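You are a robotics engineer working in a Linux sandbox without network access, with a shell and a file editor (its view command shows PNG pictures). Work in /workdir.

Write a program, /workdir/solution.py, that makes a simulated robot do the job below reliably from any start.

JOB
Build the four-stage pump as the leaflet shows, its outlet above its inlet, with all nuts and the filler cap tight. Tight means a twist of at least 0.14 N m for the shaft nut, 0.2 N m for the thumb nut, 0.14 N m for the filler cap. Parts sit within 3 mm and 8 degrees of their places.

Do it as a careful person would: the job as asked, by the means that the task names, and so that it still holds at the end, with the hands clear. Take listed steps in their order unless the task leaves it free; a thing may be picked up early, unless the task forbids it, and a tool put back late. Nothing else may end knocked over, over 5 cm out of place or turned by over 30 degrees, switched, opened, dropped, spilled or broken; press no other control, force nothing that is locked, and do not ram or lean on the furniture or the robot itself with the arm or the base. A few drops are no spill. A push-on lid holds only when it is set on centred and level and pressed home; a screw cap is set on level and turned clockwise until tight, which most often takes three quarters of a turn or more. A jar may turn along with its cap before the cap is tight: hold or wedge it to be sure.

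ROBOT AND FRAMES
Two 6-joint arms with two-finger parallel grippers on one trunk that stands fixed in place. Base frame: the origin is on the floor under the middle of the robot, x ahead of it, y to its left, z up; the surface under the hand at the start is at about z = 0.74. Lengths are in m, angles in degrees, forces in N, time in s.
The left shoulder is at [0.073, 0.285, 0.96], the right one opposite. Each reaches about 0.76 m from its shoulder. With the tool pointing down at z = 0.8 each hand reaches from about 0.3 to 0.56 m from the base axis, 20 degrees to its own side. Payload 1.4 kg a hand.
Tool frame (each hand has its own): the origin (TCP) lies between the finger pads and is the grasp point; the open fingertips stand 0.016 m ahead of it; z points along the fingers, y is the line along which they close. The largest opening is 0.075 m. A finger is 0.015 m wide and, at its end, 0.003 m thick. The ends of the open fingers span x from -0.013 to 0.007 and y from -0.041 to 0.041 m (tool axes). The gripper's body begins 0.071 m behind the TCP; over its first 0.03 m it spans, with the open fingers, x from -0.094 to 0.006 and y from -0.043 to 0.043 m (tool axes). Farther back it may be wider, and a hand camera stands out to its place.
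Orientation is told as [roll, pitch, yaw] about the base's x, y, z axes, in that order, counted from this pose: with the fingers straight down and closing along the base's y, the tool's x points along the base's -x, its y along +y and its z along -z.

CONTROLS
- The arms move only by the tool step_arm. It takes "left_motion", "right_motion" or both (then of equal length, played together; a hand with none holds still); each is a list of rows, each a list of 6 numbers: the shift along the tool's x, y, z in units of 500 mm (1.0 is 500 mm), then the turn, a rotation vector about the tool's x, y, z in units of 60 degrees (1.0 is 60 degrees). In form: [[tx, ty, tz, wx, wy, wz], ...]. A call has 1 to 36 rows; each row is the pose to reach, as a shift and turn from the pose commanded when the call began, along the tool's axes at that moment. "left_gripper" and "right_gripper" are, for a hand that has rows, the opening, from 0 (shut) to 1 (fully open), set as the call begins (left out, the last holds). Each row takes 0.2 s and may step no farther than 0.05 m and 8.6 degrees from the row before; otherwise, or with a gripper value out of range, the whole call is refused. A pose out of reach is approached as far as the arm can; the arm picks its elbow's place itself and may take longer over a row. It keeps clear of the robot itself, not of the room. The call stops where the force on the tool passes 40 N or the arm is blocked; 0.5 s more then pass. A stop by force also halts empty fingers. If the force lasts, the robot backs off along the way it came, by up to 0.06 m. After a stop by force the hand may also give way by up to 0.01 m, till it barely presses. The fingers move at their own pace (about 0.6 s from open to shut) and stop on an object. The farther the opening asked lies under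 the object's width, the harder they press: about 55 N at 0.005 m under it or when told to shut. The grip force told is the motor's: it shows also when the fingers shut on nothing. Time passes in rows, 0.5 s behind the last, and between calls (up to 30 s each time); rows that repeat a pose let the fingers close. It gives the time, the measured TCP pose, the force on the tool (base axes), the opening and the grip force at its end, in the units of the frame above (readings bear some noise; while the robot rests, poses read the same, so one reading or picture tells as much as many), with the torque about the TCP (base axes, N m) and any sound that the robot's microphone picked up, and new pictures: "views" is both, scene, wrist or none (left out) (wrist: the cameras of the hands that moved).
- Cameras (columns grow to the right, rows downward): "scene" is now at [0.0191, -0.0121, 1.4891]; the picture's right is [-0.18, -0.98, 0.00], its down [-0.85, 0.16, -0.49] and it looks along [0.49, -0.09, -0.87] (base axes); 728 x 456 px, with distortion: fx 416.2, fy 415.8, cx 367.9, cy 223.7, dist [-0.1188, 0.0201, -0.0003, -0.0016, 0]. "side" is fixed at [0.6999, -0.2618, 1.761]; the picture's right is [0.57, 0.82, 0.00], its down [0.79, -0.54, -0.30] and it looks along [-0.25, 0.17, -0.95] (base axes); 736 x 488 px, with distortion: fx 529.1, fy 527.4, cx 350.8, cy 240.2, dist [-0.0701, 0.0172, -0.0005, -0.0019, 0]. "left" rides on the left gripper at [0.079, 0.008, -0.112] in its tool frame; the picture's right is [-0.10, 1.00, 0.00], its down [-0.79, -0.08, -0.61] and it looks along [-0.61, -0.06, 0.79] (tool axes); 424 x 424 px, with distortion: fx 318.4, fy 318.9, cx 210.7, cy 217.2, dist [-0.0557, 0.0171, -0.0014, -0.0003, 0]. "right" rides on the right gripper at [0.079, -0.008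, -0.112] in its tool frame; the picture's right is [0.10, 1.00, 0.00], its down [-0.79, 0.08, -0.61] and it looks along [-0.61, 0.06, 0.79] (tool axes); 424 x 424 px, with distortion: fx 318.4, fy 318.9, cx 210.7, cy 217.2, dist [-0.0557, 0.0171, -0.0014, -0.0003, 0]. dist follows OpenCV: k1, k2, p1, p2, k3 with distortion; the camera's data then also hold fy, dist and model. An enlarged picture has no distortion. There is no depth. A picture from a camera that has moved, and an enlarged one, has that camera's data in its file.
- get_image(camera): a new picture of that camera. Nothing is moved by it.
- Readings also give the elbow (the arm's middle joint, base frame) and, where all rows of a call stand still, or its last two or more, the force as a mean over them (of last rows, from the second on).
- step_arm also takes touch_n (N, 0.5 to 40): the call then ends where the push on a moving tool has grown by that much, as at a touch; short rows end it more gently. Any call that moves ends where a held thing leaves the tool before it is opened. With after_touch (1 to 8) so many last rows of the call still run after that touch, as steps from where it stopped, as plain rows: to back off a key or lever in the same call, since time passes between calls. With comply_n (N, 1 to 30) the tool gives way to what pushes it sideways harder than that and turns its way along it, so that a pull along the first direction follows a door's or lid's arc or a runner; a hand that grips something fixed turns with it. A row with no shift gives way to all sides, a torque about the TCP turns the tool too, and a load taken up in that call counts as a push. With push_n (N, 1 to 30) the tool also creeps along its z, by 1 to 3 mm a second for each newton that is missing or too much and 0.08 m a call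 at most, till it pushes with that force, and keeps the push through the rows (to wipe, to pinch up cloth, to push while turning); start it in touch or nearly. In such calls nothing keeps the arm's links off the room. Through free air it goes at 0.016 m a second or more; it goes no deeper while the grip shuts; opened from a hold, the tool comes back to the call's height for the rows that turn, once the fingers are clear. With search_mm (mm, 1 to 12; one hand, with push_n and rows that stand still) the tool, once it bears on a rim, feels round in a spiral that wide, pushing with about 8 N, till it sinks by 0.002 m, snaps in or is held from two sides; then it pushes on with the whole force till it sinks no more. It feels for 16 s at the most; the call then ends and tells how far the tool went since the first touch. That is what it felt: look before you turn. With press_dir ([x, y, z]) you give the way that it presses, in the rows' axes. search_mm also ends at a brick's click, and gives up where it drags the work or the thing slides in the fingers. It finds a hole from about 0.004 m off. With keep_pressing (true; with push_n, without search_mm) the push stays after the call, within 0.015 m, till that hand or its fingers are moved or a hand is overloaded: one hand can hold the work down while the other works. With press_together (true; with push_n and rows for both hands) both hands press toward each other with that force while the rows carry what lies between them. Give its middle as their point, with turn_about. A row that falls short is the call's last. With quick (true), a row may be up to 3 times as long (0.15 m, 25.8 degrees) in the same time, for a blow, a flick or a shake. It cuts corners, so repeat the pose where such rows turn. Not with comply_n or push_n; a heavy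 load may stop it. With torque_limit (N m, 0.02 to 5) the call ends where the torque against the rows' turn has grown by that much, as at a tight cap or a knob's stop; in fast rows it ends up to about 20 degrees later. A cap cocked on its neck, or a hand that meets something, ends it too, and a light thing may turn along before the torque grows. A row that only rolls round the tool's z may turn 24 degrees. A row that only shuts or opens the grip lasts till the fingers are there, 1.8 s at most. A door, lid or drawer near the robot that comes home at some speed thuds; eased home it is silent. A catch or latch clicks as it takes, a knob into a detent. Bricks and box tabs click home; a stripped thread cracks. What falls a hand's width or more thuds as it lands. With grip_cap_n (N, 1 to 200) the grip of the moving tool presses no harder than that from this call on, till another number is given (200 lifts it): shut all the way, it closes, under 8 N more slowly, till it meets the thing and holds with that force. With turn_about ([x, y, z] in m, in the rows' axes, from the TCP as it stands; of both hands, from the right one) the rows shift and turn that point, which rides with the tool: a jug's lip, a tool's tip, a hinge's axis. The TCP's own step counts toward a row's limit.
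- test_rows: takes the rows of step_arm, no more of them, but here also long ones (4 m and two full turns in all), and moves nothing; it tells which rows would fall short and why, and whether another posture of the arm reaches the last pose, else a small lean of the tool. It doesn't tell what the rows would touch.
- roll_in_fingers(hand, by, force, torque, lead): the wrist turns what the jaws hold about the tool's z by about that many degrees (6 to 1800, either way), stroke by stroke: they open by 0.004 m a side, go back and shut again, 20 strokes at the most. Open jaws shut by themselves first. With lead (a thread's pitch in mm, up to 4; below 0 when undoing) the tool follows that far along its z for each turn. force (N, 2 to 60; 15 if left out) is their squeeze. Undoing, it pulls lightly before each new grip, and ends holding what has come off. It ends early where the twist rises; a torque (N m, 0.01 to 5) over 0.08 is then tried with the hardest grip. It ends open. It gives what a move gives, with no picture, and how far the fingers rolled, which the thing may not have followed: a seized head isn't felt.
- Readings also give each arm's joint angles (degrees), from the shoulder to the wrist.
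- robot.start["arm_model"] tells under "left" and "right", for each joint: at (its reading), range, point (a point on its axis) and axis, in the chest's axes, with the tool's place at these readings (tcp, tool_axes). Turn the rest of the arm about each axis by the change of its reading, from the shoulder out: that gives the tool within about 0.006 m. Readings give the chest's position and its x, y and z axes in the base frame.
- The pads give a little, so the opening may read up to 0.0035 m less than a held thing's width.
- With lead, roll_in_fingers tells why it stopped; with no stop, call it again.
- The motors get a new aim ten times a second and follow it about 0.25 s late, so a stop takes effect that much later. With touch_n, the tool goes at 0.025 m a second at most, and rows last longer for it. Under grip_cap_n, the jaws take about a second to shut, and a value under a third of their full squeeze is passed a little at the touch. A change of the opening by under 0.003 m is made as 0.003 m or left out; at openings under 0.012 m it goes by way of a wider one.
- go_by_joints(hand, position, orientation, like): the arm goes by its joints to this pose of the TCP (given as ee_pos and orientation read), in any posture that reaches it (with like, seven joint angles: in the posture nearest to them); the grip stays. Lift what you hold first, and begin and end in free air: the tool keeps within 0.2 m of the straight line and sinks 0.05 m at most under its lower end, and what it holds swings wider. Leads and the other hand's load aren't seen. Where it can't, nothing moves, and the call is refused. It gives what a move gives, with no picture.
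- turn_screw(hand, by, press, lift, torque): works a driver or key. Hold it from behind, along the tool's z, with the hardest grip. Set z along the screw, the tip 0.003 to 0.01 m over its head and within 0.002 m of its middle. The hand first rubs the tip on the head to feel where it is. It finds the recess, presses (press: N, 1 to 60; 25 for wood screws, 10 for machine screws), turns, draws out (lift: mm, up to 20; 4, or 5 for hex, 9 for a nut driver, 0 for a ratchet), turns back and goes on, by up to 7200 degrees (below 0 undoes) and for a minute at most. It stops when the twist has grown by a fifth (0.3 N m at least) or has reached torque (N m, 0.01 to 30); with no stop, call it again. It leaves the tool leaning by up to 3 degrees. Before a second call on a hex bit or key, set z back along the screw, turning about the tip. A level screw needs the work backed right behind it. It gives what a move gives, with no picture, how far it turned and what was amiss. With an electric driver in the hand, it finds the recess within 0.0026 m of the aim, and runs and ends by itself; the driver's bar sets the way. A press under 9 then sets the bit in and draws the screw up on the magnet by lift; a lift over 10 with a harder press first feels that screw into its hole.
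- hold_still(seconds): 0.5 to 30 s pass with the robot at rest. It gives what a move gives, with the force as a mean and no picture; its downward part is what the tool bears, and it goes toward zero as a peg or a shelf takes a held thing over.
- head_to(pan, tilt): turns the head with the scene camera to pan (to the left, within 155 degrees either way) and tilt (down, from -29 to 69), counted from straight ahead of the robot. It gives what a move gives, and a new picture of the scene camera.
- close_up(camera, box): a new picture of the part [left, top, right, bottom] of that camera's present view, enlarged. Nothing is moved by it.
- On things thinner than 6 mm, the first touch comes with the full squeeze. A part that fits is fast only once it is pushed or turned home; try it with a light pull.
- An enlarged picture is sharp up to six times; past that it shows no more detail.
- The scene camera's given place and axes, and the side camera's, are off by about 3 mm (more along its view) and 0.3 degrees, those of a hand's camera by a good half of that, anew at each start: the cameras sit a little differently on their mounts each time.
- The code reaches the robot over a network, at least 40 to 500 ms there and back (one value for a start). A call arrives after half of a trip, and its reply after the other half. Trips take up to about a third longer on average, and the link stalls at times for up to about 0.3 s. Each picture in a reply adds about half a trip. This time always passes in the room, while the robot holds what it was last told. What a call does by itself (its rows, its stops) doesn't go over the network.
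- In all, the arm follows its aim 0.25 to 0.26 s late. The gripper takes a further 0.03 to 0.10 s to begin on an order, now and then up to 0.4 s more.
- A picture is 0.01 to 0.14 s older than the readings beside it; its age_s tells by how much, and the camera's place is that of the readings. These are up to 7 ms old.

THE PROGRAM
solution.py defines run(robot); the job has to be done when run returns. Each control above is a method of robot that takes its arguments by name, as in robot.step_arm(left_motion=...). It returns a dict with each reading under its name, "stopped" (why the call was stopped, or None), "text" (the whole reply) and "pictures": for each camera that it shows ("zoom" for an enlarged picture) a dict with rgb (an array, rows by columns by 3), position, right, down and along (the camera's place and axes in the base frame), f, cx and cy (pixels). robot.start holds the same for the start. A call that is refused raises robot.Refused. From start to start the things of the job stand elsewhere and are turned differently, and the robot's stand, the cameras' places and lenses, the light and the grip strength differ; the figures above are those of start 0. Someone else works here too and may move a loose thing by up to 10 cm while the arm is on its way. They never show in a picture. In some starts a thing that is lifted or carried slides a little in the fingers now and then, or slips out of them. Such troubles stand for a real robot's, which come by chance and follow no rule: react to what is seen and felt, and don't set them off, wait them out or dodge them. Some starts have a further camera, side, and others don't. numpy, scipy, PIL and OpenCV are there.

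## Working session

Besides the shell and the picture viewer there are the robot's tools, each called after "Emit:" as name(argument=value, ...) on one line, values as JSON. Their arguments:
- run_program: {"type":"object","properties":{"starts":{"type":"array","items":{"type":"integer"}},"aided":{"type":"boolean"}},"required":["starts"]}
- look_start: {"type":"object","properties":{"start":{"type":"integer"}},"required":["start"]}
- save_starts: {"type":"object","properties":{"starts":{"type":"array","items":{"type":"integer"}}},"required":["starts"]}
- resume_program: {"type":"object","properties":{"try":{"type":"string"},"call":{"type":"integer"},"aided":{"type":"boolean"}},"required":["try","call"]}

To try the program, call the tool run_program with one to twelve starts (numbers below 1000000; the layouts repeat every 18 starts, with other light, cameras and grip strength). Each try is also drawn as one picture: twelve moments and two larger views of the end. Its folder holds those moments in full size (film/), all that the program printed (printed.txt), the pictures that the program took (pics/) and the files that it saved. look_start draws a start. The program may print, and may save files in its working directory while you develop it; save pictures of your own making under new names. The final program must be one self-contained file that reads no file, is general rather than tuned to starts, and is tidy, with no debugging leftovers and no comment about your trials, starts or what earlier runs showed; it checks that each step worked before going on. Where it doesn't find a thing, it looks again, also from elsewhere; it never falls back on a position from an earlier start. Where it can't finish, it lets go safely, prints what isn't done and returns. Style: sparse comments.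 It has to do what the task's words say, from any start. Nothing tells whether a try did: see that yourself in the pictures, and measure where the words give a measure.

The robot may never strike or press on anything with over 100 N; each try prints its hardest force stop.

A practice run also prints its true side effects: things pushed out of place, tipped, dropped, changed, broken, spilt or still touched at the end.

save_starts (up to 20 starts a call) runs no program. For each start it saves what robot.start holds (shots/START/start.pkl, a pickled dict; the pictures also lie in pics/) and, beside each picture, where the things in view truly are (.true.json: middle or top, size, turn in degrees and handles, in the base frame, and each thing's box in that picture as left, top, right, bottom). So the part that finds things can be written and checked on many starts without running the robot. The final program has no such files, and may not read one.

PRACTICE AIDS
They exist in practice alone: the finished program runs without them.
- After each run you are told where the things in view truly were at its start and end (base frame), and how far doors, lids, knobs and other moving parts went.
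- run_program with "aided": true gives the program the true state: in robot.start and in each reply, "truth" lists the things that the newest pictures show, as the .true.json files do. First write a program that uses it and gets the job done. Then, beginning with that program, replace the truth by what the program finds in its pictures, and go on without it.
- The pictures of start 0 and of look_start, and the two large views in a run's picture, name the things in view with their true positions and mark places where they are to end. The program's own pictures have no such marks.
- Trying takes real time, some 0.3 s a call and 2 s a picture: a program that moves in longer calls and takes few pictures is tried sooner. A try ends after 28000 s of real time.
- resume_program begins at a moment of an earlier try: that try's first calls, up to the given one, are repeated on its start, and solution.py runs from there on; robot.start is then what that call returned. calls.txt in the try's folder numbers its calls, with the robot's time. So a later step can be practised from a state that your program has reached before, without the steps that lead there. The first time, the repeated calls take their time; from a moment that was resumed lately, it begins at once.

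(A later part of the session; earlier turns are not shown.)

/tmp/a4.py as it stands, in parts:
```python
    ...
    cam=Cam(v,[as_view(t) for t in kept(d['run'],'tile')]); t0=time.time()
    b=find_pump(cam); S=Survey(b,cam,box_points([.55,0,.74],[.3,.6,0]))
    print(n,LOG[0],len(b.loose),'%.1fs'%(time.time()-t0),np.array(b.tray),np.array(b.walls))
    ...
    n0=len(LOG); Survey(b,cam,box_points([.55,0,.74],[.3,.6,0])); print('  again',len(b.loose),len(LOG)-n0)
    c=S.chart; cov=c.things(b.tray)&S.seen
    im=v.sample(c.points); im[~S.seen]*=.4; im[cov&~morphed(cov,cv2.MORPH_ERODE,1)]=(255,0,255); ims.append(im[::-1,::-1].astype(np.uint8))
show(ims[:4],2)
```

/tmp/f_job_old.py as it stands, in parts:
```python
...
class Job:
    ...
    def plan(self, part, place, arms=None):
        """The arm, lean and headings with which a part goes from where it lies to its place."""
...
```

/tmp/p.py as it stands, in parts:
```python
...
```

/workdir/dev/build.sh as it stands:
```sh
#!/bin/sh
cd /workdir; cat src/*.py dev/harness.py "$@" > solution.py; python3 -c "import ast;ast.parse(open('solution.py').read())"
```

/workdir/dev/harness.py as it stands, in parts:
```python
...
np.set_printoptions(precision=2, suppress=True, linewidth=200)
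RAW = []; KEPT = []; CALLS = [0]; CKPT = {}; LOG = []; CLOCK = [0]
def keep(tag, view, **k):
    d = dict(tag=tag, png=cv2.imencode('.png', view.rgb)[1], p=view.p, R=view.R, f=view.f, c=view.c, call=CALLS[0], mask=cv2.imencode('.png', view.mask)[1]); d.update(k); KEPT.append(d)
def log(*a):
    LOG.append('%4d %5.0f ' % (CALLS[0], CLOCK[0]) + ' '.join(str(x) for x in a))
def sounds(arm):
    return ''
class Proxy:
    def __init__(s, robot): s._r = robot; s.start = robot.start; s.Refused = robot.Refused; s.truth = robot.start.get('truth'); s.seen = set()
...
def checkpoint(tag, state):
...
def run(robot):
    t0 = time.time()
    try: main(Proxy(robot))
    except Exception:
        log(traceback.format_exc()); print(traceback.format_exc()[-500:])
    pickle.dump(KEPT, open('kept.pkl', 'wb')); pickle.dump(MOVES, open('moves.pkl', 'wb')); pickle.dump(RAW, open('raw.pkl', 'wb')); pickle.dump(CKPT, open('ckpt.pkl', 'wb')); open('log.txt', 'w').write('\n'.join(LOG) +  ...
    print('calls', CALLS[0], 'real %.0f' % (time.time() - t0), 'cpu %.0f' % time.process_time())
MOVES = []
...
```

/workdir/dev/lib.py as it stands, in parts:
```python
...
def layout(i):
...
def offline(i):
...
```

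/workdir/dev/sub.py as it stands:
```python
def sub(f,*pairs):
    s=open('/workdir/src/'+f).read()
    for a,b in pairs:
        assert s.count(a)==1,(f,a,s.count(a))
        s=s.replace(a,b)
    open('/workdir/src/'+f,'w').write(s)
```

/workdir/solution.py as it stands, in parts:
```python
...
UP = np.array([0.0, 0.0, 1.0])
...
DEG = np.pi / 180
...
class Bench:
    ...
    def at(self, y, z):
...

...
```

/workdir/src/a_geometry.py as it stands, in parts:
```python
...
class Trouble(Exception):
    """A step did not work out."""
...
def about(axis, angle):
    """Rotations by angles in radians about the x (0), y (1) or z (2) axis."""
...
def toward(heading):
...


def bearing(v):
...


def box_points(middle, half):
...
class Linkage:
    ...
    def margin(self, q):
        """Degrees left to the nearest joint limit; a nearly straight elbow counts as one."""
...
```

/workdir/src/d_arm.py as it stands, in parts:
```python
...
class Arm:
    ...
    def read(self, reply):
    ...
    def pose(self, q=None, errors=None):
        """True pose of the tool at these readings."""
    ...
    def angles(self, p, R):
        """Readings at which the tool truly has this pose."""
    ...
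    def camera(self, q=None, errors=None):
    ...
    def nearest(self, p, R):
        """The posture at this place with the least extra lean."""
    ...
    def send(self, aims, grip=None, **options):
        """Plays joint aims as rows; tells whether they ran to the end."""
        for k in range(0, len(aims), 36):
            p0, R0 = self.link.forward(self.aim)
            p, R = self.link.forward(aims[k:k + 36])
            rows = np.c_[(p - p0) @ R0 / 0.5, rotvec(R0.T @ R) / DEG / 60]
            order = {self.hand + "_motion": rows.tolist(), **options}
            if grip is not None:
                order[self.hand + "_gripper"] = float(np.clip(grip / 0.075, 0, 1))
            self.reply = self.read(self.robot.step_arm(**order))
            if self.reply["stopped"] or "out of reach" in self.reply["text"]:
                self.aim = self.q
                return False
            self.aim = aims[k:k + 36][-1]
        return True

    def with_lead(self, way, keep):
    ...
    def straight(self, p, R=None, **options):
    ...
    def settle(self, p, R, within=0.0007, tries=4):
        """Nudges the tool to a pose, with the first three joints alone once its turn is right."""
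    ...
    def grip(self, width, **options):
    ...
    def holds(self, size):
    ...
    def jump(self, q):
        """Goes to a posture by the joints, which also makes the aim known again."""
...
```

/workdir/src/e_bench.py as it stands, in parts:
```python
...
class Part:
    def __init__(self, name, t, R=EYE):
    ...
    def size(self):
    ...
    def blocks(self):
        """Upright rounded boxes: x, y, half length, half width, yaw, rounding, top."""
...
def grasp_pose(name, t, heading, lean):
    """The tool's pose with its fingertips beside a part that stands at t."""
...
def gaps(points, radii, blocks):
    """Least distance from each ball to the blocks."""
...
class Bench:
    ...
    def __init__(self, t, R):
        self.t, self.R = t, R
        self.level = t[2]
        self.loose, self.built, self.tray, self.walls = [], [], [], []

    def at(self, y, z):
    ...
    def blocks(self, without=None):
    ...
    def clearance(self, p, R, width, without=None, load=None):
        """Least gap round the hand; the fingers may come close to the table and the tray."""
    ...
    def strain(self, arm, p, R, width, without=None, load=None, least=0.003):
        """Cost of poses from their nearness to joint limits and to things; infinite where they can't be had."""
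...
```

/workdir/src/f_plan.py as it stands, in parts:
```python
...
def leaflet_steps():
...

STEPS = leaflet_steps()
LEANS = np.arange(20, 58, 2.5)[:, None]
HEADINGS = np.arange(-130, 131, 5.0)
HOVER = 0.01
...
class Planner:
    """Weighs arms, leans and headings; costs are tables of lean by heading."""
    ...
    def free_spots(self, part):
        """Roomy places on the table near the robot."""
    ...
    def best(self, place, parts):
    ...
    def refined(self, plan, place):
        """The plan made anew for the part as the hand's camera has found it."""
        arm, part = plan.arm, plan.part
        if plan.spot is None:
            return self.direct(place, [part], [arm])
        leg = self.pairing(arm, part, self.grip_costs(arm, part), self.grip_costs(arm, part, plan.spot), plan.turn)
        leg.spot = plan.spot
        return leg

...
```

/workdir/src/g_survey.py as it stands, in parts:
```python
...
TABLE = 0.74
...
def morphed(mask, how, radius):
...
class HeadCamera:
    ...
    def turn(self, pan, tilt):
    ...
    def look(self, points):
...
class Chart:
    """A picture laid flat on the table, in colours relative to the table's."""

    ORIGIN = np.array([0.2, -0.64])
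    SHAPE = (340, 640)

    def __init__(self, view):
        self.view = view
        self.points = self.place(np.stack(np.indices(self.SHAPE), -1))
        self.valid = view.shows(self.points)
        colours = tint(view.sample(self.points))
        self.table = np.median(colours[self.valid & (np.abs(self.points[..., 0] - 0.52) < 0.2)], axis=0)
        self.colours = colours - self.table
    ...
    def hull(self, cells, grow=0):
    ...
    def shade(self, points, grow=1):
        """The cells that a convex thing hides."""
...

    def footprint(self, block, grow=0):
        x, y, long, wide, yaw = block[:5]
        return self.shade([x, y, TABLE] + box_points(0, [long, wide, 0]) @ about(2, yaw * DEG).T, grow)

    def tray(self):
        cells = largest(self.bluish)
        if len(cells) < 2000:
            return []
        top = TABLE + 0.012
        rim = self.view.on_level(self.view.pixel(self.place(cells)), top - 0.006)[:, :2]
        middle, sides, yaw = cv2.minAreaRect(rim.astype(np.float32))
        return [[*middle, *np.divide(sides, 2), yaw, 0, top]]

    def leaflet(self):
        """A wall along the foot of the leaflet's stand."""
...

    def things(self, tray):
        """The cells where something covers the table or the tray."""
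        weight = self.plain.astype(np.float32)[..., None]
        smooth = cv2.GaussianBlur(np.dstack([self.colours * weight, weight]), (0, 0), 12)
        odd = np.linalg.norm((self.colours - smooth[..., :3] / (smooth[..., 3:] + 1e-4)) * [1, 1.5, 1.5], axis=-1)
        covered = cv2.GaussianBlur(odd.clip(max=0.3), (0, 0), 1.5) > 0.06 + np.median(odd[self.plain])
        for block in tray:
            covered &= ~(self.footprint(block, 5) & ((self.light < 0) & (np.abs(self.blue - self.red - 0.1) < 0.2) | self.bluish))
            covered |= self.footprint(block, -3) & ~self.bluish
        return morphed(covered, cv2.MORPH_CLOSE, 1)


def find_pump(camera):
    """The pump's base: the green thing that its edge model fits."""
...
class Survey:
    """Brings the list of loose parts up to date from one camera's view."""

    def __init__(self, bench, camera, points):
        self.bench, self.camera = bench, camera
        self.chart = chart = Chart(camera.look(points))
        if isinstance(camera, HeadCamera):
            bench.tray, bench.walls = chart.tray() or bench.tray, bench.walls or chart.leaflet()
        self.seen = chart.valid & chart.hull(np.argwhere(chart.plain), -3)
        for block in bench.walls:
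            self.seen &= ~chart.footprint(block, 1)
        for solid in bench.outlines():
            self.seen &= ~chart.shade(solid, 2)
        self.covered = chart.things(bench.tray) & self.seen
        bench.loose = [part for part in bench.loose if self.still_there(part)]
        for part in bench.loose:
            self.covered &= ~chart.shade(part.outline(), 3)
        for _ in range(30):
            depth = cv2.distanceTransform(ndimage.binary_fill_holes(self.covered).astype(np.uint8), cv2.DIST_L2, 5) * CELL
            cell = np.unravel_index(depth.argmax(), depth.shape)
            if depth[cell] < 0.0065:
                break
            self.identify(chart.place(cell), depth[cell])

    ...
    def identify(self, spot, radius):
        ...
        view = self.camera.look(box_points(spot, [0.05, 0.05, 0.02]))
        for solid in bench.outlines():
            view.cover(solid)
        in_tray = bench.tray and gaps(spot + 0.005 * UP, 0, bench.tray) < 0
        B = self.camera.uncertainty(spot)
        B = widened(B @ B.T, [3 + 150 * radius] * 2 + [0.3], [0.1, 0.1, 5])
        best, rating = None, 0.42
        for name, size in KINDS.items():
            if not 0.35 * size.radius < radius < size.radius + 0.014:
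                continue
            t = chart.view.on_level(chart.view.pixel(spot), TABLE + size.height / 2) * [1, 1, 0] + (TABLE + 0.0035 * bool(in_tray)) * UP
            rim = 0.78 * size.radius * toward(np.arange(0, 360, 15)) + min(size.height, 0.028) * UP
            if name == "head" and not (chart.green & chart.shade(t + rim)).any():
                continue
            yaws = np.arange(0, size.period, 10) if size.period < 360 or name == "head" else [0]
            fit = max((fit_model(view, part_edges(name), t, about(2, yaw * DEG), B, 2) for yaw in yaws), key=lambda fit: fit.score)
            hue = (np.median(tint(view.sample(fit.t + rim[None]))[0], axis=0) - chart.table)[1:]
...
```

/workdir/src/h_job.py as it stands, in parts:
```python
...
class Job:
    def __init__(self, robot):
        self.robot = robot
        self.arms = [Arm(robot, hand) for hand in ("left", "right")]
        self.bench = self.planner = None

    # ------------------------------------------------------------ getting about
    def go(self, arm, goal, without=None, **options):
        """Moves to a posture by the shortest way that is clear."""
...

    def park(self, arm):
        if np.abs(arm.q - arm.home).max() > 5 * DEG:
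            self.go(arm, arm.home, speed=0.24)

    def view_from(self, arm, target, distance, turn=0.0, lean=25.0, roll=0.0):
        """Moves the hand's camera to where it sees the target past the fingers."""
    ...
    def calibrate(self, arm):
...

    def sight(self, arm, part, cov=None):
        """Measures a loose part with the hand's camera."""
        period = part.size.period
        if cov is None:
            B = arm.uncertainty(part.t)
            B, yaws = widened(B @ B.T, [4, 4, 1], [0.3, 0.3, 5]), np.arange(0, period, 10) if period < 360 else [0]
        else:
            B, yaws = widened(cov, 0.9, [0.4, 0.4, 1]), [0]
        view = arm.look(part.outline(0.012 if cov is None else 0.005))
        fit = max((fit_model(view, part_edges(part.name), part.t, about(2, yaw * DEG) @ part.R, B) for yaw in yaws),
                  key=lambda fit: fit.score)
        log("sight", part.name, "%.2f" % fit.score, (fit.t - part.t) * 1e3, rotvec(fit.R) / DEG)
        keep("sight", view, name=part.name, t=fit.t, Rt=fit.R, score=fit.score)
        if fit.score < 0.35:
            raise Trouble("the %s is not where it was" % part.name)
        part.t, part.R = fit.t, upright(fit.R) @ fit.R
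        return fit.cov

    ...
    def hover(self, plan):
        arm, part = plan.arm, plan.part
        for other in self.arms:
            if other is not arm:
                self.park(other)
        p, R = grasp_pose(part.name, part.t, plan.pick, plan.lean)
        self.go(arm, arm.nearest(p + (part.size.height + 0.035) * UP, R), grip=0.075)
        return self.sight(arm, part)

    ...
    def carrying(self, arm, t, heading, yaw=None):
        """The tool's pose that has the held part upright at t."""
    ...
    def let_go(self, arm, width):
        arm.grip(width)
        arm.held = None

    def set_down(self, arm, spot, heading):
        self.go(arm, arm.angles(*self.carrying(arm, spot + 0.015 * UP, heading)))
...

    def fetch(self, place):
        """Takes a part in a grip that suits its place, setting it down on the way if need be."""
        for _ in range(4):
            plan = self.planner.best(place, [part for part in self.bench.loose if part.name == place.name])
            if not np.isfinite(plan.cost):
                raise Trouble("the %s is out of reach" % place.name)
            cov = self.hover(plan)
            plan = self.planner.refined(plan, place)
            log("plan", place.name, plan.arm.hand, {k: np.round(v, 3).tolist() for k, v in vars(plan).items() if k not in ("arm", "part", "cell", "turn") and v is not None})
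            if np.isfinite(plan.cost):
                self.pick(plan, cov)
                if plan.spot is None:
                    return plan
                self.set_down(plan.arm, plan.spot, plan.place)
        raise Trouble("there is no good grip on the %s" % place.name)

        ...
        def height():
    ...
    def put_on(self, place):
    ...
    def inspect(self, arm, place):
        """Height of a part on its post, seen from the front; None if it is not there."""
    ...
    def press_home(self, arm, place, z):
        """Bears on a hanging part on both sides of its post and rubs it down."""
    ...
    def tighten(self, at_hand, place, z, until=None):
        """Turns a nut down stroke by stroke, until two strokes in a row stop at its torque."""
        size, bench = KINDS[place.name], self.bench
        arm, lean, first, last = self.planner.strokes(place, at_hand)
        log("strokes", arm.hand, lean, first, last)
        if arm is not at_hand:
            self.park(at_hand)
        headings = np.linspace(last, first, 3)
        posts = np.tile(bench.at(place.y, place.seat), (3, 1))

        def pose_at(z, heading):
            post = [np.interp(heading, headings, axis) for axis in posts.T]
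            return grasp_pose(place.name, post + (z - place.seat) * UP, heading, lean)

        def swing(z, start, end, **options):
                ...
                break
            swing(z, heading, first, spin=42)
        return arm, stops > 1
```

View /tmp/m.png

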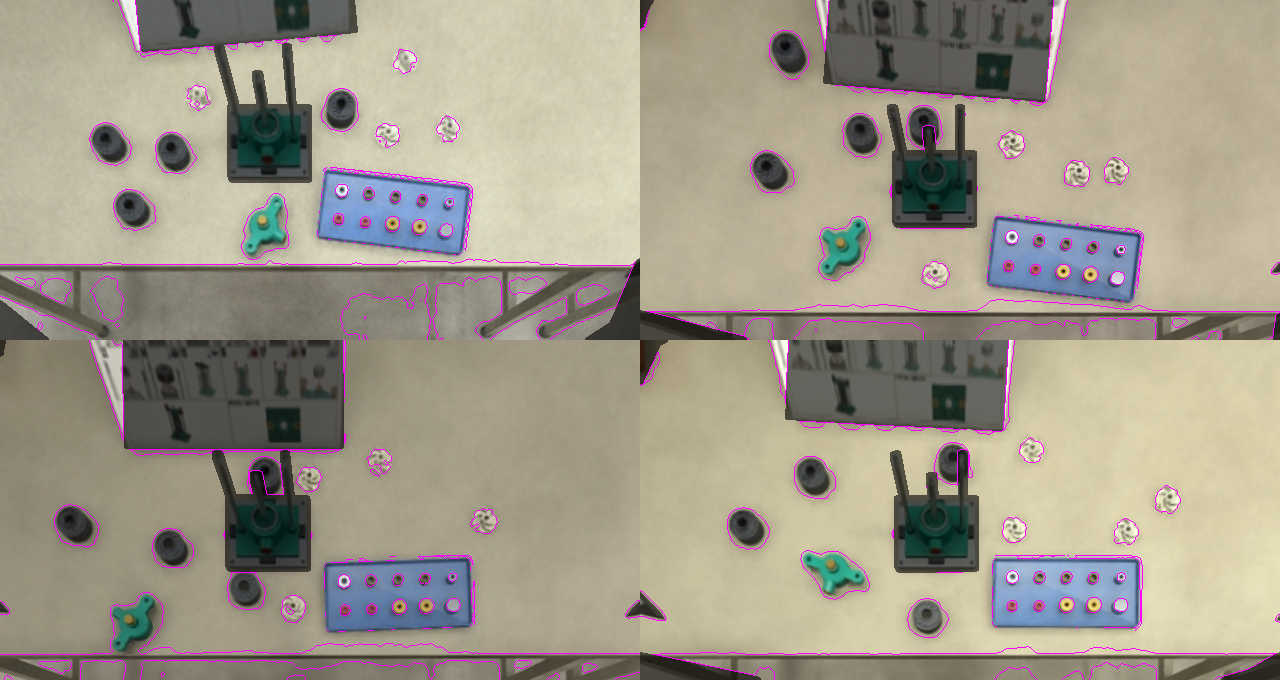

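```bash
cd /workdir; python3 - <<'E'
exec(open('/workdir/dev/sub.py').read())
sub('g_survey.py',
('''    def tray(self):
        cells''','''    def tabletop(self):
        labels = cv2.connectedComponents(self.plain.astype(np.uint8))[1]
        middle = self.plain & (np.abs(self.points[..., 0] - 0.55) < 0.1) & (np.abs(self.points[..., 1]) < 0.4)
        return self.hull(np.argwhere(np.isin(labels, np.unique(labels[middle]))), -2)

    def tray(self):
        cells'''),
('''    def footprint(self, block, grow=0):
        x, y, long, wide, yaw = block[:5]
        return self.shade([x, y, TABLE] + box_points(0, [long, wide, 0]) @ about(2, yaw * DEG).T, grow)
''','''    def footprint(self, block, grow):
        x, y, long, wide, yaw, _, top = block
        return self.shade([x, y, (TABLE + top) / 2] + box_points(0, [long, wide, (top - TABLE) / 2]) @ about(2, yaw * DEG).T, grow)
'''),
('''    def things(self, tray):
        """The cells where something covers the table or the tray."""
        weight = self.plain.astype(np.float32)[..., None]
''','''    def things(self, seen, tray):
        """The cells where something covers the table or the tray."""
        weight = (self.plain & seen).astype(np.float32)[..., None]
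'''),
('''> 0.06 + np.median(odd[self.plain])
        for block in tray:
            covered &= ~(self.footprint(block, 5) & ((self.light < 0) & (np.abs(self.blue - self.red - 0.1) < 0.2) | self.bluish))
            covered |= self.footprint(block, -3) & ~self.bluish
        return morphed(covered, cv2.MORPH_CLOSE, 1)
''','''> 0.045 + np.median(odd[self.plain])
        for block in tray:
            floor = self.footprint(block, -5)
            covered &= ~self.footprint(block, 2)
            if (floor & self.bluish).any():
                covered |= floor & (self.blue - self.red < 0.78 * np.median((self.blue - self.red)[floor & self.bluish]))
        return ndimage.binary_fill_holes(morphed(covered & seen, cv2.MORPH_CLOSE, 2))
'''),
('''    def __init__(self, bench, camera, points):
        self.bench, self.camera = bench, camera
        self.chart = chart = Chart(camera.look(points))
        if isinstance(camera, HeadCamera):
            bench.tray, bench.walls = chart.tray() or bench.tray, bench.walls or chart.leaflet()
        self.seen = chart.valid & chart.hull(np.argwhere(chart.plain), -3)
''','''    def __init__(self, bench, camera, points=None):
        self.bench, self.camera = bench, camera
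        self.chart = chart = Chart(camera.look(box_points([0.56, 0, TABLE], [0.32, 0.6, 0]) if points is None else points))
        if points is None:
            bench.tabletop, bench.tray = chart.tabletop(), chart.tray() or bench.tray
            bench.walls = bench.walls or chart.leaflet()
        self.seen = chart.valid & bench.tabletop
'''),
('self.seen &= ~chart.footprint(block, 1)','self.seen &= ~chart.footprint(block, 2)'),
('chart.things(bench.tray) & self.seen','chart.things(self.seen, bench.tray)'),
('ndimage.binary_fill_holes(self.covered).astype','self.covered.astype'),
('if not 0.35 * size.radius < radius < size.radius + 0.014:','if not 0.25 * size.radius < radius < 1.5 * size.radius + 0.008:'),
)
sub('e_bench.py',("self.loose, self.built, self.tray, self.walls = [], [], [], []","self.loose, self.built, self.tray, self.walls = [], [], [], []\n        self.tabletop = None"))
E
sed -i 's/Survey(b,cam,box_points(\[.55,0,.74\],\[.3,.6,0\]))/Survey(b,cam)/g; s/c.things(b.tray)&S.seen/c.things(S.seen,b.tray)/' /tmp/a4.py; sed -i 's/show(ims\[:4\],2)/show(ims[1:],2)/' /tmp/a4.py; python3 /tmp/a4.py
```

```text
107 pump [584.407  98.197 739.985] [-0.001  0.002 -0.149] 0.7561640622780232 19 9.2s [[ 0.451 -0.147  0.146  0.068 83.191  0.     0.752]] [[0.946 0.154 0.15  0.215 5.314 0.    1.04 ]]
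['identify [0.776 0.248] 8 None 0.42', 'identify [0.356 0.098] 7 None 0.42', 'identify [0.782 0.17 ] 7 None 0.42', 'identify [ 0.798 -0.016] 7 None 0.42'] 0.69
  again 19 4
20 pump [494.444  48.856 740.02 ] [-0.    -0.002  0.134] 0.597184774486124 19 7.3s [[ 0.358 -0.207  0.147  0.069 83.157  0.     0.752]] [[ 0.846  0.039  0.15   0.22  -4.725  0.     1.04 ]]
['identify [ 0.342 -0.64 ] 13 None 0.42'] 0.69
  again 19 1
39 pump [486.111 100.816 739.977] [ 0.001 -0.    -0.113] 0.6988353693706848 19 8.0s [[ 0.366 -0.156  0.068  0.145  2.121  0.     0.752]] [[0.814 0.172 0.15  0.217 0.    0.    1.04 ]]
['identify [ 0.34 -0.64] 16 None 0.42', 'identify [0.342 0.638] 14 None 0.42', 'identify [0.652 0.358] 8 None 0.42'] 0.68
  again 19 4
67 pump [484.994  44.792 739.987] [-0.004  0.     0.126] 0.6004166957025353 19 9.7s [[ 0.371 -0.211  0.145  0.068 89.569  0.     0.752]] [[ 0.861  0.123  0.15   0.216 -3.066  0.     1.04 ]]
['identify [0.348 0.638] 24 None 0.42', 'identify [0.328 0.602] 12 None 0.42', 'identify [ 0.322 -0.64 ] 8 None 0.42', 'identify [0.802 0.622] 8 None 0.42', 'identify [0.832 0.608] 8 None 0.42', 'identify [0.704 0.214] 8 None 0.42', 'identify [0.708 0.292] 8 None 0.42'] 0.64
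  again 19 7
88 pump [486.835 150.978 740.005] [0.005 0.006 0.023] 0.7303698318568408 19 12.6s [[ 0.37  -0.139  0.068  0.145  8.881  0.     0.752]] [[ 0.842  0.263  0.15   0.218 -2.595  0.     1.04 ]]
['identify [ 0.36 -0.64] 24 None 0.42', 'identify [ 0.34  -0.602] 12 None 0.42', 'identify [0.682 0.396] 12 None 0.42', 'identify [ 0.262 -0.03 ] 11 None 0.42', 'identify [ 0.38  -0.496] 11 None 0.42', 'identify [0.684 0.424] 10 None 0.42', 'identify [0.682 0.34 ] 10 None 0.42', 'identify [0.682 0.304] 8 None 0.42', 'identify [0.682 0.364] 8 None 0.42', 'identify [0.73  0.038] 8 None 0.42', 'identify [0.76  0.036] 8 None 0.42'] 0.63
  again 19 16
```

View /tmp/m.png

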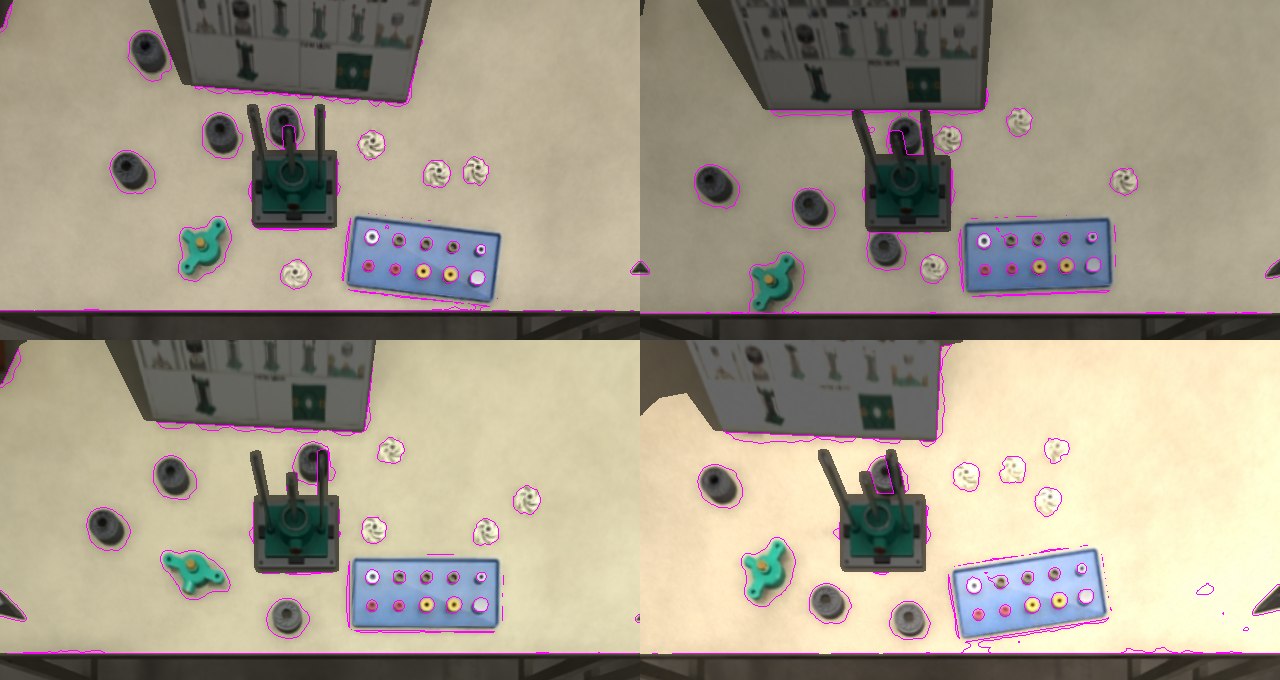

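```bash
cd /workdir; python3 - <<'E'
exec(open('/workdir/dev/sub.py').read())
sub('g_survey.py',('ORIGIN = np.array([0.2, -0.64])','ORIGIN = np.array([0.2, -0.58])'),('SHAPE = (340, 640)','SHAPE = (340, 580)'),
('''        self.robot = robot
        self.turn(0, 56)
''','''        self.robot, self.lens = robot, None
'''))
sub('d_arm.py',
('''            if self.reply["stopped"] or "out of reach" in self.reply["text"]:
                self.aim = self.q
                return False
            self.aim = aims[k:k + 36][-1]
        return True
''','''            short = self.reply["stopped"] or "out of reach" in self.reply["text"]
            self.aim = self.q if short else aims[k:k + 36][-1]
            if self.held and ("left the tool" in self.reply["text"] or not self.holds(self.held.size)):
                name, self.held = self.held.name, None
                raise Trouble("the %s slipped out of the fingers" % name)
            if short:
                return False
        return True
'''))
sub('h_job.py',
('''        self.bench = self.planner = None
''','''        self.head = HeadCamera(robot)
        self.bench = self.planner = None
        self.done = 0
'''),
('''    def sight(self, arm, part, cov=None):
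''','''    def find(self, name):
        """The loose parts of a kind: from the head, then more closely, then from the hands."""
        bench = self.bench
        for arm in self.arms:
            self.park(arm)
        looks = [(self.head, None)] + [(self.head, np.array([x, y, TABLE])) for x in (0.4, 0.68) for y in (0, 0.33, -0.33)]
        looks += [(arm, bench.t + [x, y * arm.side, 0]) for x, y in ((0.13, 0.03), (0, 0.16), (-0.12, 0.03)) for arm in self.arms]
        for camera, spot in looks:
            if camera is not self.head:
                self.view_from(camera, spot, 0.3)
            Survey(bench, camera, None if spot is None else box_points(spot, [0.18, 0.2, 0]))
            if camera is not self.head:
                self.park(camera)
            parts = [part for part in bench.loose if part.name == name]
            if parts:
                return parts
        raise Trouble("the %s is nowhere to be seen" % name)

    def sight(self, arm, part, cov=None):
'''),
('''        if fit.score < 0.35:
            raise Trouble("the %s is not''','''        if fit.score < 0.35:
            self.bench.loose.remove(part)
            raise Trouble("the %s is not'''),
('''        arm, part = plan.arm, plan.part
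        for other in self.arms:
            if other is not arm:
                self.park(other)
        p, R''','''        arm, part = plan.arm, plan.part
        p, R'''),
('''        arm.grip(width)
        arm.held = None
''','''        arm.held = None
        arm.grip(width)
'''),
('[part for part in self.bench.loose if part.name == place.name])','self.find(place.name))'),
('''    def fetch(self, place):''','''    def put_aside(self, arm):
        options = []
        for spot in self.planner.free_spots(arm.held):
            for heading in bearing(spot - arm.link.base) + np.array([0, -20, 20, -40, 40]):
                p, R = self.carrying(arm, spot, heading)
                options.append((self.bench.strain(arm, p[None], R[None], arm.held.size.opening)[0], spot, heading))
        cost, spot, heading = min(options, key=lambda option: option[0], default=(np.inf, None, None))
        if not np.isfinite(cost):
            raise Trouble("there is no room to set the %s down" % arm.held.name)
        self.set_down(arm, spot, heading)

    def fetch(self, place):'''),
('''        if arm is not at_hand:
            self.park(at_hand)
''','''        for other in self.arms:
            if other is not arm:
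                self.park(other)
'''),
('''        return arm, stops > 1
''','''        return arm, stops > 1 or until is not None

    # ------------------------------------------------------------ the whole job

    def prepare(self):
        for arm in self.arms:
            arm.jump(arm.home)
        self.bench = find_pump(self.head)
        self.planner = Planner(self.bench, self.arms)
        Survey(self.bench, self.head)
        for arm in self.arms:
            self.calibrate(arm)
            self.park(arm)

    def recover(self):
        for arm in self.arms:
            if arm.held:
                self.put_aside(arm)
            arm.grip(min(arm.width + 0.012, 0.075))
            self.park(arm)

    def seat(self, arm, place):
        """Sees to it that the part is all the way down its post; gives its height."""
        for _ in range(5):
            z = self.inspect(arm, place)
            if z is None:
                raise Trouble("the %s is not on its post" % place.name)
            if z < place.rest + (0.0025 if place.torque else 0.0013):
                return z
            self.press_home(arm, place, z)
        raise Trouble("the %s does not go all the way down" % place.name)

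    def screw_down(self, arm, place, z):
        """The head would tip under one tight thumb nut, so the first is only run down till the second is tight."""
        other = THUMB_NUTS[0]
        arm, tight = self.tighten(arm, place, z, place.seat + 0.0002 if place is other else None)
        z = self.inspect(arm, place)
        if not tight or z is None or z > place.seat + 0.0013:
            raise Trouble("the %s is not screwed home" % place.name)
        for nut in THUMB_NUTS if place is THUMB_NUTS[1] else []:
            arm, tight = self.tighten(arm, nut, nut.seat)
            if not tight:
                raise Trouble("a thumb nut is not tight")

    def install(self, place):
        arm = min(self.arms, key=lambda arm: np.linalg.norm(arm.link.base - self.bench.t))
        for attempt in range(8):
            try:
                if attempt:
                    self.recover()
                if not attempt or self.inspect(arm, place) is None:
                    arm = self.put_on(place)
                z = self.seat(arm, place)
                if place.torque:
                    self.screw_down(arm, place, z)
                self.bench.built.append(Part(place.name, self.bench.at(place.y, place.seat), self.bench.R))
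                return
            except (Trouble, self.robot.Refused) as trouble:
                log("TROUBLE", trouble)
                checkpoint("t%d.%d" % (self.done, attempt), self)
                reason = trouble
        raise Trouble(reason)

    def build(self):
        for place in STEPS[self.done:]:
            checkpoint(self.done, self)
            self.install(place)
            self.done += 1


def run(robot):
    job = Job(robot)
    try:
        job.prepare()
        job.build()
    except (Trouble, robot.Refused) as trouble:
        print("Stopped: %s. Not done: %s." % (trouble, ", ".join(place.name for place in STEPS[job.done:])))
    if job.bench:
        job.recover()
'''))
sub('f_plan.py',('STEPS = leaflet_steps()\n','STEPS = leaflet_steps()\nTHUMB_NUTS = [place for place in STEPS if place.name == "thumb nut"]\n'))
s=open('/workdir/dev/harness.py').read()
s=s.replace("RAW = []; KEPT","real_run = run\nView.__getstate__ = lambda s: {k: v for k, v in vars(s).items() if k not in ('rgb', 'channels', 'mask')}\nRAW = []; KEPT")
s=s.replace("cv2.imencode('.png', view.rgb)[1], p","cv2.imencode('.jpg', view.rgb, [cv2.IMWRITE_JPEG_QUALITY, 96])[1], p")
s=s.replace("""    print('calls', CALLS[0],""","""    print(' | '.join(l.split(None, 3)[0] + ' ' + l.split(None, 3)[3][:46] for l in LOG if ' TROUBLE ' in l)[:600])
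    print('calls', CALLS[0], 'clock %.0f' % CLOCK[0],""")
s=s.replace("""    LOG.append('%4d %5.0f ' % (CALLS[0], CLOCK[0]) + ' '.join(str(x) for x in a))
""","""    LOG.append('%4d %5.0f ' % (CALLS[0], CLOCK[0]) + ' '.join(str(x) for x in a))
    with open('live.txt', 'a') as f: f.write(LOG[-1] + '\\n')
""")
open('/workdir/dev/harness.py','w').write(s)
E
echo 'def main(robot): real_run(robot)' > dev/full.py; dev/build.sh dev/full.py; df -h /workdir | tail -1; du -sh runs; du -sh runs/023_start0/*; python3 /tmp/p.py 17 8
```

```text
/dev/vda        252G  2.6G   79G   4% /
1.1G	runs
16K	runs/023_start0/calls.txt
35M	runs/023_start0/ckpt.pkl
3.0M	runs/023_start0/film
1.2M	runs/023_start0/film.png
12M	runs/023_start0/kept.pkl
8.0K	runs/023_start0/log.txt
44K	runs/023_start0/moves.pkl
12M	runs/023_start0/pics
4.0K	runs/023_start0/printed.txt
176K	runs/023_start0/raw.pkl
80K	runs/023_start0/solution.py
layout 17 [0.59 0.1 ] 9s seal l3 L50/0 f12; [r0>0.36,-0.00]; impe l7 L50/0 f64; slee l3 L45/0 f10; diff l5 L58/0 f0; impe l8 L40/0 f41; slee l3 L38/-5 f10; diff l5 L58/0 f0; [r0>0.36,-0.00]; impe l5 L48/0 f19; slee l3 L45/0 f9; diff l4 L55/0 f0; impe NONE [ 0.757 -0.169]; shaf l3 L52/0 f0 {l L40 30..-30}; diff l5 L52/0 f0; head r3 L58/15 f0; coll l3 L38/-5 f0; coll l4 L45/-5 f0; thum l1 L40/-5 f0 {l L50 45..-75}; thum l1 L48/-5 f0 {l L55 30..-80}; cap l2 L45/-5 f0 {l L55 40..-80}
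layout 8 [0.59 0.05] 6s seal l3 L50/0 f12; impe l7 L50/0 f64; slee l3 L48/-5 f10; diff l5 L58/0 f0; [r0>0.36,-0.06]; impe l6 L50/0 f41; slee r3 L50/15 f10; diff l5 L58/0 f0; impe r6 L50/0 f19; slee r3 L50/15 f9; diff l4 L55/0 f0; [r1>0.36,-0.00]; impe l4 L48/0 f0; shaf r2 L50/15 f0 {l L45 25..-30}; diff l4 L55/0 f0; head l1 L48/-10 f0; coll l3 L40/-5 f0; coll l4 L48/-10 f0; thum l2 L48/0 f0 {l L58 40..-80}; thum r2 L50/10 f0 {r L58 80..-20}; cap r3 L50/20 f0 {l L55 30..-80}
```

```bash
cd /workdir; cat > /tmp/q.py <<'E'
exec(open('/workdir/dev/lib.py').read())
np.set_printoptions(precision=1)
job=offline(17); b=job.bench; arm=job.arms[1]
part=max((p for p in b.loose if p.name=='impeller'),key=lambda p:p.t[0]); print(part.t*1e3, arm.link.base*1e3)
for lean in np.arange(40,66,2.5):
    p,R=grasp_pose('impeller',part.t,bearing(part.t-arm.link.base),lean)
    q=arm.angles(p,R); print(lean,q/DEG,'bend %.1f'%((q[2]+np.arctan2(*arm.link.FORE))/DEG),'margin %.1f'%arm.margin(p,R),'gap %.1f'%(1e3*b.clearance(p,R,part.size.opening,part)))
far=[]
for i in range(18):
    s,b=layout(i)
    far.append((i,max((round(min(np.hypot(*(p.t[:2]-[.073,y])) for y in (.285,-.285))*1e3),p.name) for p in b.loose)))
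print(far)
E
python3 /tmp/q.py
```

```text
[ 757. -169.  740.] [  60.  -300.   960.2]
40.0 [10.6  nan  nan  nan  nan -0. ] bend nan margin -90.0 gap 36.1
42.5 [10.6  nan  nan  nan  nan -0. ] bend nan margin -90.0 gap 31.0
45.0 [10.6  nan  nan  nan  nan -0. ] bend nan margin -90.0 gap 25.3
47.5 [10.6  nan  nan  nan  nan  0. ] bend nan margin -90.0 gap 18.6
50.0 [10.6  nan  nan  nan  nan  0. ] bend nan margin -90.0 gap 11.8
52.5 [ 10.6  91.9 -74.5 -69.9  -0.    0. ] bend 1.7 margin -1.8 gap 4.9
55.0 [ 10.6  84.  -56.4 -82.6   0.    0. ] bend 19.9 margin 2.7 gap -2.0
57.5 [ 10.6  81.2 -48.6 -90.1  -0.   -0. ] bend 27.6 margin 4.7 gap -8.9
60.0 [ 10.6  79.5 -43.  -96.5   0.    0. ] bend 33.2 margin 6.1 gap -14.0
62.5 [  10.6   78.4  -38.6 -102.4   -0.     0. ] bend 37.7 margin 7.2 gap -14.0
65.0 [  10.6   77.9  -35.  -107.9    0.    -0. ] bend 41.2 margin 8.1 gap -14.0
[(0, (601, 'impeller')), (1, (599, 'impeller')), (2, (678, 'diffuser')), (3, (593, 'impeller')), (4, (604, 'diffuser')), (5, (617, 'impeller')), (6, (601, 'impeller')), (7, (483, 'impeller')), (8, (664, 'impeller')), (9, (689, 'diffuser')), (10, (603, 'diffuser')), (11, (521, 'impeller')), (12, (622, 'impeller')), (13, (615, 'diffuser')), (14, (672, 'impeller')), (15, (603, 'diffuser')), (16, (598, 'impeller')), (17, (694, 'impeller'))]
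```

```bash
cd /workdir; python3 - <<'E'
exec(open('/workdir/dev/sub.py').read())
sub('h_job.py',
('''    def fetch(self, place):''','''    def pull_nearer(self, part):
        """Hooks the shut fingertips into the bore of a part that is too far to grip, and draws it in."""
        arm = self.nearest_arm(part.t)
        heading = bearing(part.t - arm.link.base)

        def hook(lean):
            return grasp_pose(part.name, part.t + (part.size.height - 0.003 - part.size.tips) * UP, heading, lean)

        leans = np.arange(30, 64.0)
        cost = self.bench.strain(arm, *hook(leans), 0.0, part)
        if not np.isfinite(cost.min()):
            raise Trouble("the %s is out of reach" % part.name)
        p, R = hook(leans[cost.argmin()])
        self.go(arm, arm.nearest(p + 0.025 * UP, R), grip=0.075)
        self.sight(arm, part, self.sight(arm, part))
        p, R = hook(leans[cost.argmin()])
        ways = -np.linspace(0.01, 0.05, 5)[:, None, None] * toward(heading + np.array([0, -25, 25, -50, 50]))
        room = gaps(part.t + ways, part.size.radius, self.bench.blocks(part) + self.bench.tray).min(0)
        way = ways[-1, room.clip(max=0.015).argmax()]
        arm.grip(0.0)
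        arm.straight(p + 0.01 * UP, R, speed=0.04)
        arm.settle(p + 0.008 * UP, R, within=0.001)
        arm.straight(p - 0.001 * UP, R, speed=0.02)
        log("hooked", leans[cost.argmin()], (arm.pose()[0] - p) * 1e3, arm.force)
        arm.straight(p + way - 0.001 * UP, R, speed=0.03)
        log("pulled", (arm.pose()[0] - p - way) * 1e3, arm.force)
        arm.straight(p + way + 0.03 * UP, R, speed=0.06)
        self.bench.loose.remove(part)
        self.bench.loose.append(Part(part.name, part.t + way, part.R))

    def fetch(self, place):'''),
('''            plan = self.planner.best(place, self.find(place.name))
            if not np.isfinite(plan.cost):
                raise Trouble("the %s is out of reach" % place.name)
''','''            plan = self.planner.best(place, self.find(place.name))
            if not np.isfinite(plan.cost):
                self.pull_nearer(plan.part)
                continue
'''),
('''    def park(self, arm):''','''    def nearest_arm(self, t):
        return min(self.arms, key=lambda arm: np.linalg.norm(arm.link.base - t))

    def park(self, arm):'''),
('arm = min(self.arms, key=lambda arm: np.linalg.norm(arm.link.base - self.bench.t))','arm = self.nearest_arm(self.bench.t)'))
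E
dev/build.sh dev/full.py
```

```text
(no output)
```

Emit:
run_program(starts=[1,3,7,17])

```text
start 1: the program ran to its end; ended at 2060 s after 1342 calls; force stops 0; side effects: none; picture: runs/026_start1/film.png
truly, at the start (base frame, m): shaft seal middle [0.391, -0.181, 0.749], turned -85.0 degrees; impeller middle [0.568, -0.205, 0.746], turned -156.0 degrees; shaft sleeve middle [0.396, -0.233, 0.75], turned -85.0 degrees; diffuser middle [0.39, 0.383, 0.754], turned -40.0 degrees; impeller middle [0.604, -0.007, 0.746], turned 23.0 degrees; shaft sleeve middle [0.4, -0.286, 0.75], turned -85.0 degrees; diffuser middle [0.481, 0.247, 0.754], turned -103.0 degrees; impeller middle [0.358, -0.024, 0.746], turned 153.0 degrees; shaft sleeve middle [0.404, -0.339, 0.75], turned -85.0 degrees; diffuser middle [0.601, 0.207, 0.754], turned 73.0 degrees; impeller middle [0.622, -0.303, 0.746], turned 113.0 degrees; diffuser middle [0.541, 0.411, 0.754], turned -68.0 degrees; outlet head middle [0.356, 0.223, 0.76], turned -126.0 degrees; rod collar middle [0.336, -0.185, 0.748], turned -85.0 degrees; rod collar middle [0.341, -0.238, 0.748], turned -85.0 degrees; shaft nut middle [0.409, -0.392, 0.751], turned -85.0 degrees
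truly, at the end (base frame, m): shaft seal middle [0.49, 0.0, 0.791], turned -108.0 degrees; impeller middle [0.49, 0.0, 0.827], turned -94.0 degrees; shaft sleeve middle [0.49, 0.0, 0.839], turned -86.0 degrees; diffuser middle [0.491, 0.0, 0.854], turned -117.0 degrees; impeller middle [0.49, 0.0, 0.875], turned -37.0 degrees; shaft sleeve middle [0.49, 0.0, 0.815], turned -93.0 degrees; diffuser middle [0.491, 0.0, 0.806], turned -89.0 degrees; impeller middle [0.49, 0.0, 0.803], turned 147.0 degrees; shaft sleeve middle [0.49, 0.0, 0.863], turned -77.0 degrees; diffuser middle [0.491, 0.0, 0.83], turned 75.0 degrees; impeller middle [0.49, 0.0, 0.851], turned 84.0 degrees; diffuser middle [0.49, 0.0, 0.878], turned -140.0 degrees; outlet head middle [0.482, 0.0, 0.908], turned -92.0 degrees; rod collar middle [0.492, 0.05, 0.916], turned -33.0 degrees; rod collar middle [0.489, -0.05, 0.916], turned -93.0 degrees; shaft nut middle [0.49, 0.0, 0.888], turned -110.0 degrees
323 the sleeve is not where it was
calls 1342 clock 2060 real 1777 cpu 103

start 3: the program ran to its end; ended at 1933 s after 1153 calls; force stops 0; side effects: none; picture: runs/026_start3/film.png
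truly, at the start (base frame, m): shaft seal middle [0.391, -0.051, 0.749], turned -88.0 degrees; impeller middle [0.344, 0.05, 0.746], turned 39.0 degrees; shaft sleeve middle [0.393, -0.104, 0.75], turned -88.0 degrees; diffuser middle [0.598, 0.103, 0.754], turned -172.0 degrees; impeller middle [0.517, -0.332, 0.746], turned 83.0 degrees; shaft sleeve middle [0.395, -0.157, 0.75], turned -88.0 degrees; diffuser middle [0.504, 0.48, 0.754], turned 64.0 degrees; impeller middle [0.602, 0.018, 0.746], turned 15.0 degrees; shaft sleeve middle [0.397, -0.21, 0.75], turned -88.0 degrees; diffuser middle [0.376, 0.144, 0.754], turned 119.0 degrees; impeller middle [0.638, -0.124, 0.746], turned 85.0 degrees; diffuser middle [0.458, 0.289, 0.754], turned -51.0 degrees; outlet head middle [0.312, 0.368, 0.76], turned 147.0 degrees; rod collar middle [0.336, -0.053, 0.748], turned -88.0 degrees; rod collar middle [0.338, -0.106, 0.748], turned -88.0 degrees; shaft nut middle [0.398, -0.263, 0.751], turned -88.0 degrees
truly, at the end (base frame, m): shaft seal middle [0.49, 0.1, 0.791], turned -46.0 degrees; impeller middle [0.49, 0.1, 0.803], turned 28.0 degrees; shaft sleeve middle [0.49, 0.1, 0.815], turned -46.0 degrees; diffuser middle [0.49, 0.1, 0.878], turned 166.0 degrees; impeller middle [0.49, 0.1, 0.851], turned 87.0 degrees; shaft sleeve middle [0.49, 0.1, 0.839], turned -42.0 degrees; diffuser middle [0.49, 0.1, 0.806], turned 43.0 degrees; impeller middle [0.49, 0.1, 0.875], turned 25.0 degrees; shaft sleeve middle [0.49, 0.1, 0.863], turned -34.0 degrees; diffuser middle [0.49, 0.1, 0.854], turned 78.0 degrees; impeller middle [0.49, 0.1, 0.827], turned 88.0 degrees; diffuser middle [0.49, 0.1, 0.83], turned -56.0 degrees; outlet head middle [0.482, 0.1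, 0.908], turned -92.0 degrees; rod collar middle [0.492, 0.15, 0.916], turned -46.0 degrees; rod collar middle [0.489, 0.05, 0.916], turned -42.0 degrees; shaft nut middle [0.49, 0.1, 0.888], turned -122.0 degrees

calls 1153 clock 1932 real 1701 cpu 57

start 7: the program ran to its end; ended at 831 s after 643 calls; force stops 0; side effects: none; picture: runs/026_start7/film.png
truly, at the start (base frame, m): shaft seal middle [0.285, -0.036, 0.749], turned -88.0 degrees; impeller middle [0.403, -0.049, 0.746], turned -103.0 degrees; shaft sleeve middle [0.287, -0.088, 0.75], turned -88.0 degrees; diffuser middle [0.525, 0.22, 0.754], turned -175.0 degrees; impeller middle [0.454, -0.204, 0.746], turned -126.0 degrees; shaft sleeve middle [0.289, -0.141, 0.75], turned -88.0 degrees; diffuser middle [0.439, 0.388, 0.754], turned -100.0 degrees; impeller middle [0.487, -0.084, 0.746], turned 0.0 degrees; shaft sleeve middle [0.291, -0.194, 0.75], turned -88.0 degrees; diffuser middle [0.272, 0.468, 0.754], turned -4.0 degrees; impeller middle [0.497, 0.054, 0.746], turned -150.0 degrees; diffuser middle [0.528, 0.388, 0.754], turned -6.0 degrees; outlet head middle [0.223, 0.29, 0.76], turned -37.0 degrees; rod collar middle [0.23, -0.037, 0.748], turned -88.0 degrees; rod collar middle [0.232, -0.09, 0.748], turned -88.0 degrees; shaft nut middle [0.293, -0.247, 0.751], turned -88.0 degrees
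truly, at the end (base frame, m): shaft seal middle [0.39, 0.15, 0.791], turned -34.0 degrees; impeller middle [0.39, 0.15, 0.803], turned -150.0 degrees; shaft sleeve middle [0.391, 0.15, 0.815], turned -31.0 degrees; diffuser middle [0.525, 0.22, 0.754], turned -175.0 degrees; impeller middle [0.454, -0.204, 0.746], turned -126.0 degrees; shaft sleeve middle [0.391, 0.15, 0.839], turned -30.0 degrees; diffuser middle [0.391, 0.15, 0.83], turned -115.0 degrees; impeller middle [0.391, 0.15, 0.851], turned -30.0 degrees; shaft sleeve middle [0.39, 0.15, 0.863], turned -27.0 degrees; diffuser middle [0.272, 0.468, 0.754], turned -4.0 degrees; impeller middle [0.39, 0.15, 0.827], turned 150.0 degrees; diffuser middle [0.391, 0.15, 0.806], turned -12.0 degrees; outlet head middle [0.223, 0.29, 0.76], turned -37.0 degrees; rod collar middle [0.23, -0.037, 0.748], turned -88.0 degrees; rod collar middle [0.232, -0.09, 0.748], turned -88.0 degrees; shaft nut middle [0.293, -0.247, 0.751], turned -88.0 degrees
Stopped: the fingers missed the diffuser. Not done: diffuser, impeller, shaft nut, diffuser, head, collar, collar, thumb nut, thumb nut, cap.
427 the fingers missed the diffuser | 458 the fingers missed the diffuser | 488 the fingers missed the diffuser | 517 the fingers missed the diffuser | 548 the fingers missed the diffuser | 580 the fingers missed the diffuser | 609 the fingers missed the diffuser | 640 the fingers missed the diffuser
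calls 643 clock 830 real 439 cpu 47

start 17: the program ran to its end; ended at 2811 s after 1708 calls; force stops 0; side effects: none; picture: runs/026_start17/film.png
truly, at the start (base frame, m): shaft seal middle [0.493, -0.044, 0.749], turned -97.0 degrees; impeller middle [0.686, 0.242, 0.746], turned 64.0 degrees; shaft sleeve middle [0.487, -0.096, 0.75], turned -97.0 degrees; diffuser middle [0.568, 0.287, 0.754], turned -155.0 degrees; impeller middle [0.623, -0.256, 0.746], turned -103.0 degrees; shaft sleeve middle [0.481, -0.149, 0.75], turned -97.0 degrees; diffuser middle [0.457, 0.368, 0.754], turned 43.0 degrees; impeller middle [0.611, -0.135, 0.746], turned 1.0 degrees; shaft sleeve middle [0.475, -0.202, 0.75], turned -97.0 degrees; diffuser middle [0.585, 0.414, 0.754], turned -35.0 degrees; impeller middle [0.757, -0.169, 0.746], turned 155.0 degrees; diffuser middle [0.653, -0.042, 0.754], turned -178.0 degrees; outlet head middle [0.416, 0.101, 0.76], turned -31.0 degrees; rod collar middle [0.439, -0.037, 0.748], turned -97.0 degrees; rod collar middle [0.433, -0.09, 0.748], turned -97.0 degrees; shaft nut middle [0.468, -0.254, 0.751], turned -97.0 degrees
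truly, at the end (base frame, m): shaft seal middle [0.59, 0.1, 0.791], turned -62.0 degrees; impeller middle [0.59, 0.1, 0.827], turned 90.0 degrees; shaft sleeve middle [0.59, 0.1, 0.815], turned -59.0 degrees; diffuser middle [0.59, 0.1, 0.806], turned -156.0 degrees; impeller middle [0.59, 0.1, 0.803], turned -31.0 degrees; shaft sleeve middle [0.59, 0.1, 0.839], turned -61.0 degrees; diffuser middle [0.59, 0.099, 0.83], turned 31.0 degrees; impeller middle [0.59, 0.1, 0.851], turned 88.0 degrees; shaft sleeve middle [0.59, 0.1, 0.863], turned -45.0 degrees; diffuser middle [0.591, 0.099, 0.854], turned -52.0 degrees; impeller middle [0.59, 0.1, 0.875], turned 146.0 degrees; diffuser middle [0.591, 0.1, 0.878], turned -165.0 degrees; outlet head middle [0.582, 0.1, 0.908], turned -91.0 degrees; rod collar middle [0.592, 0.15, 0.916], turned -62.0 degrees; rod collar middle [0.59, 0.05, 0.916], turned -80.0 degrees; shaft nut middle [0.59, 0.1, 0.888], turned -109.0 degrees
1089 the collar does not go onto its post | 1285 the thumb nut does not go onto its post
calls 1708 clock 2811 real 2797 cpu 116
```

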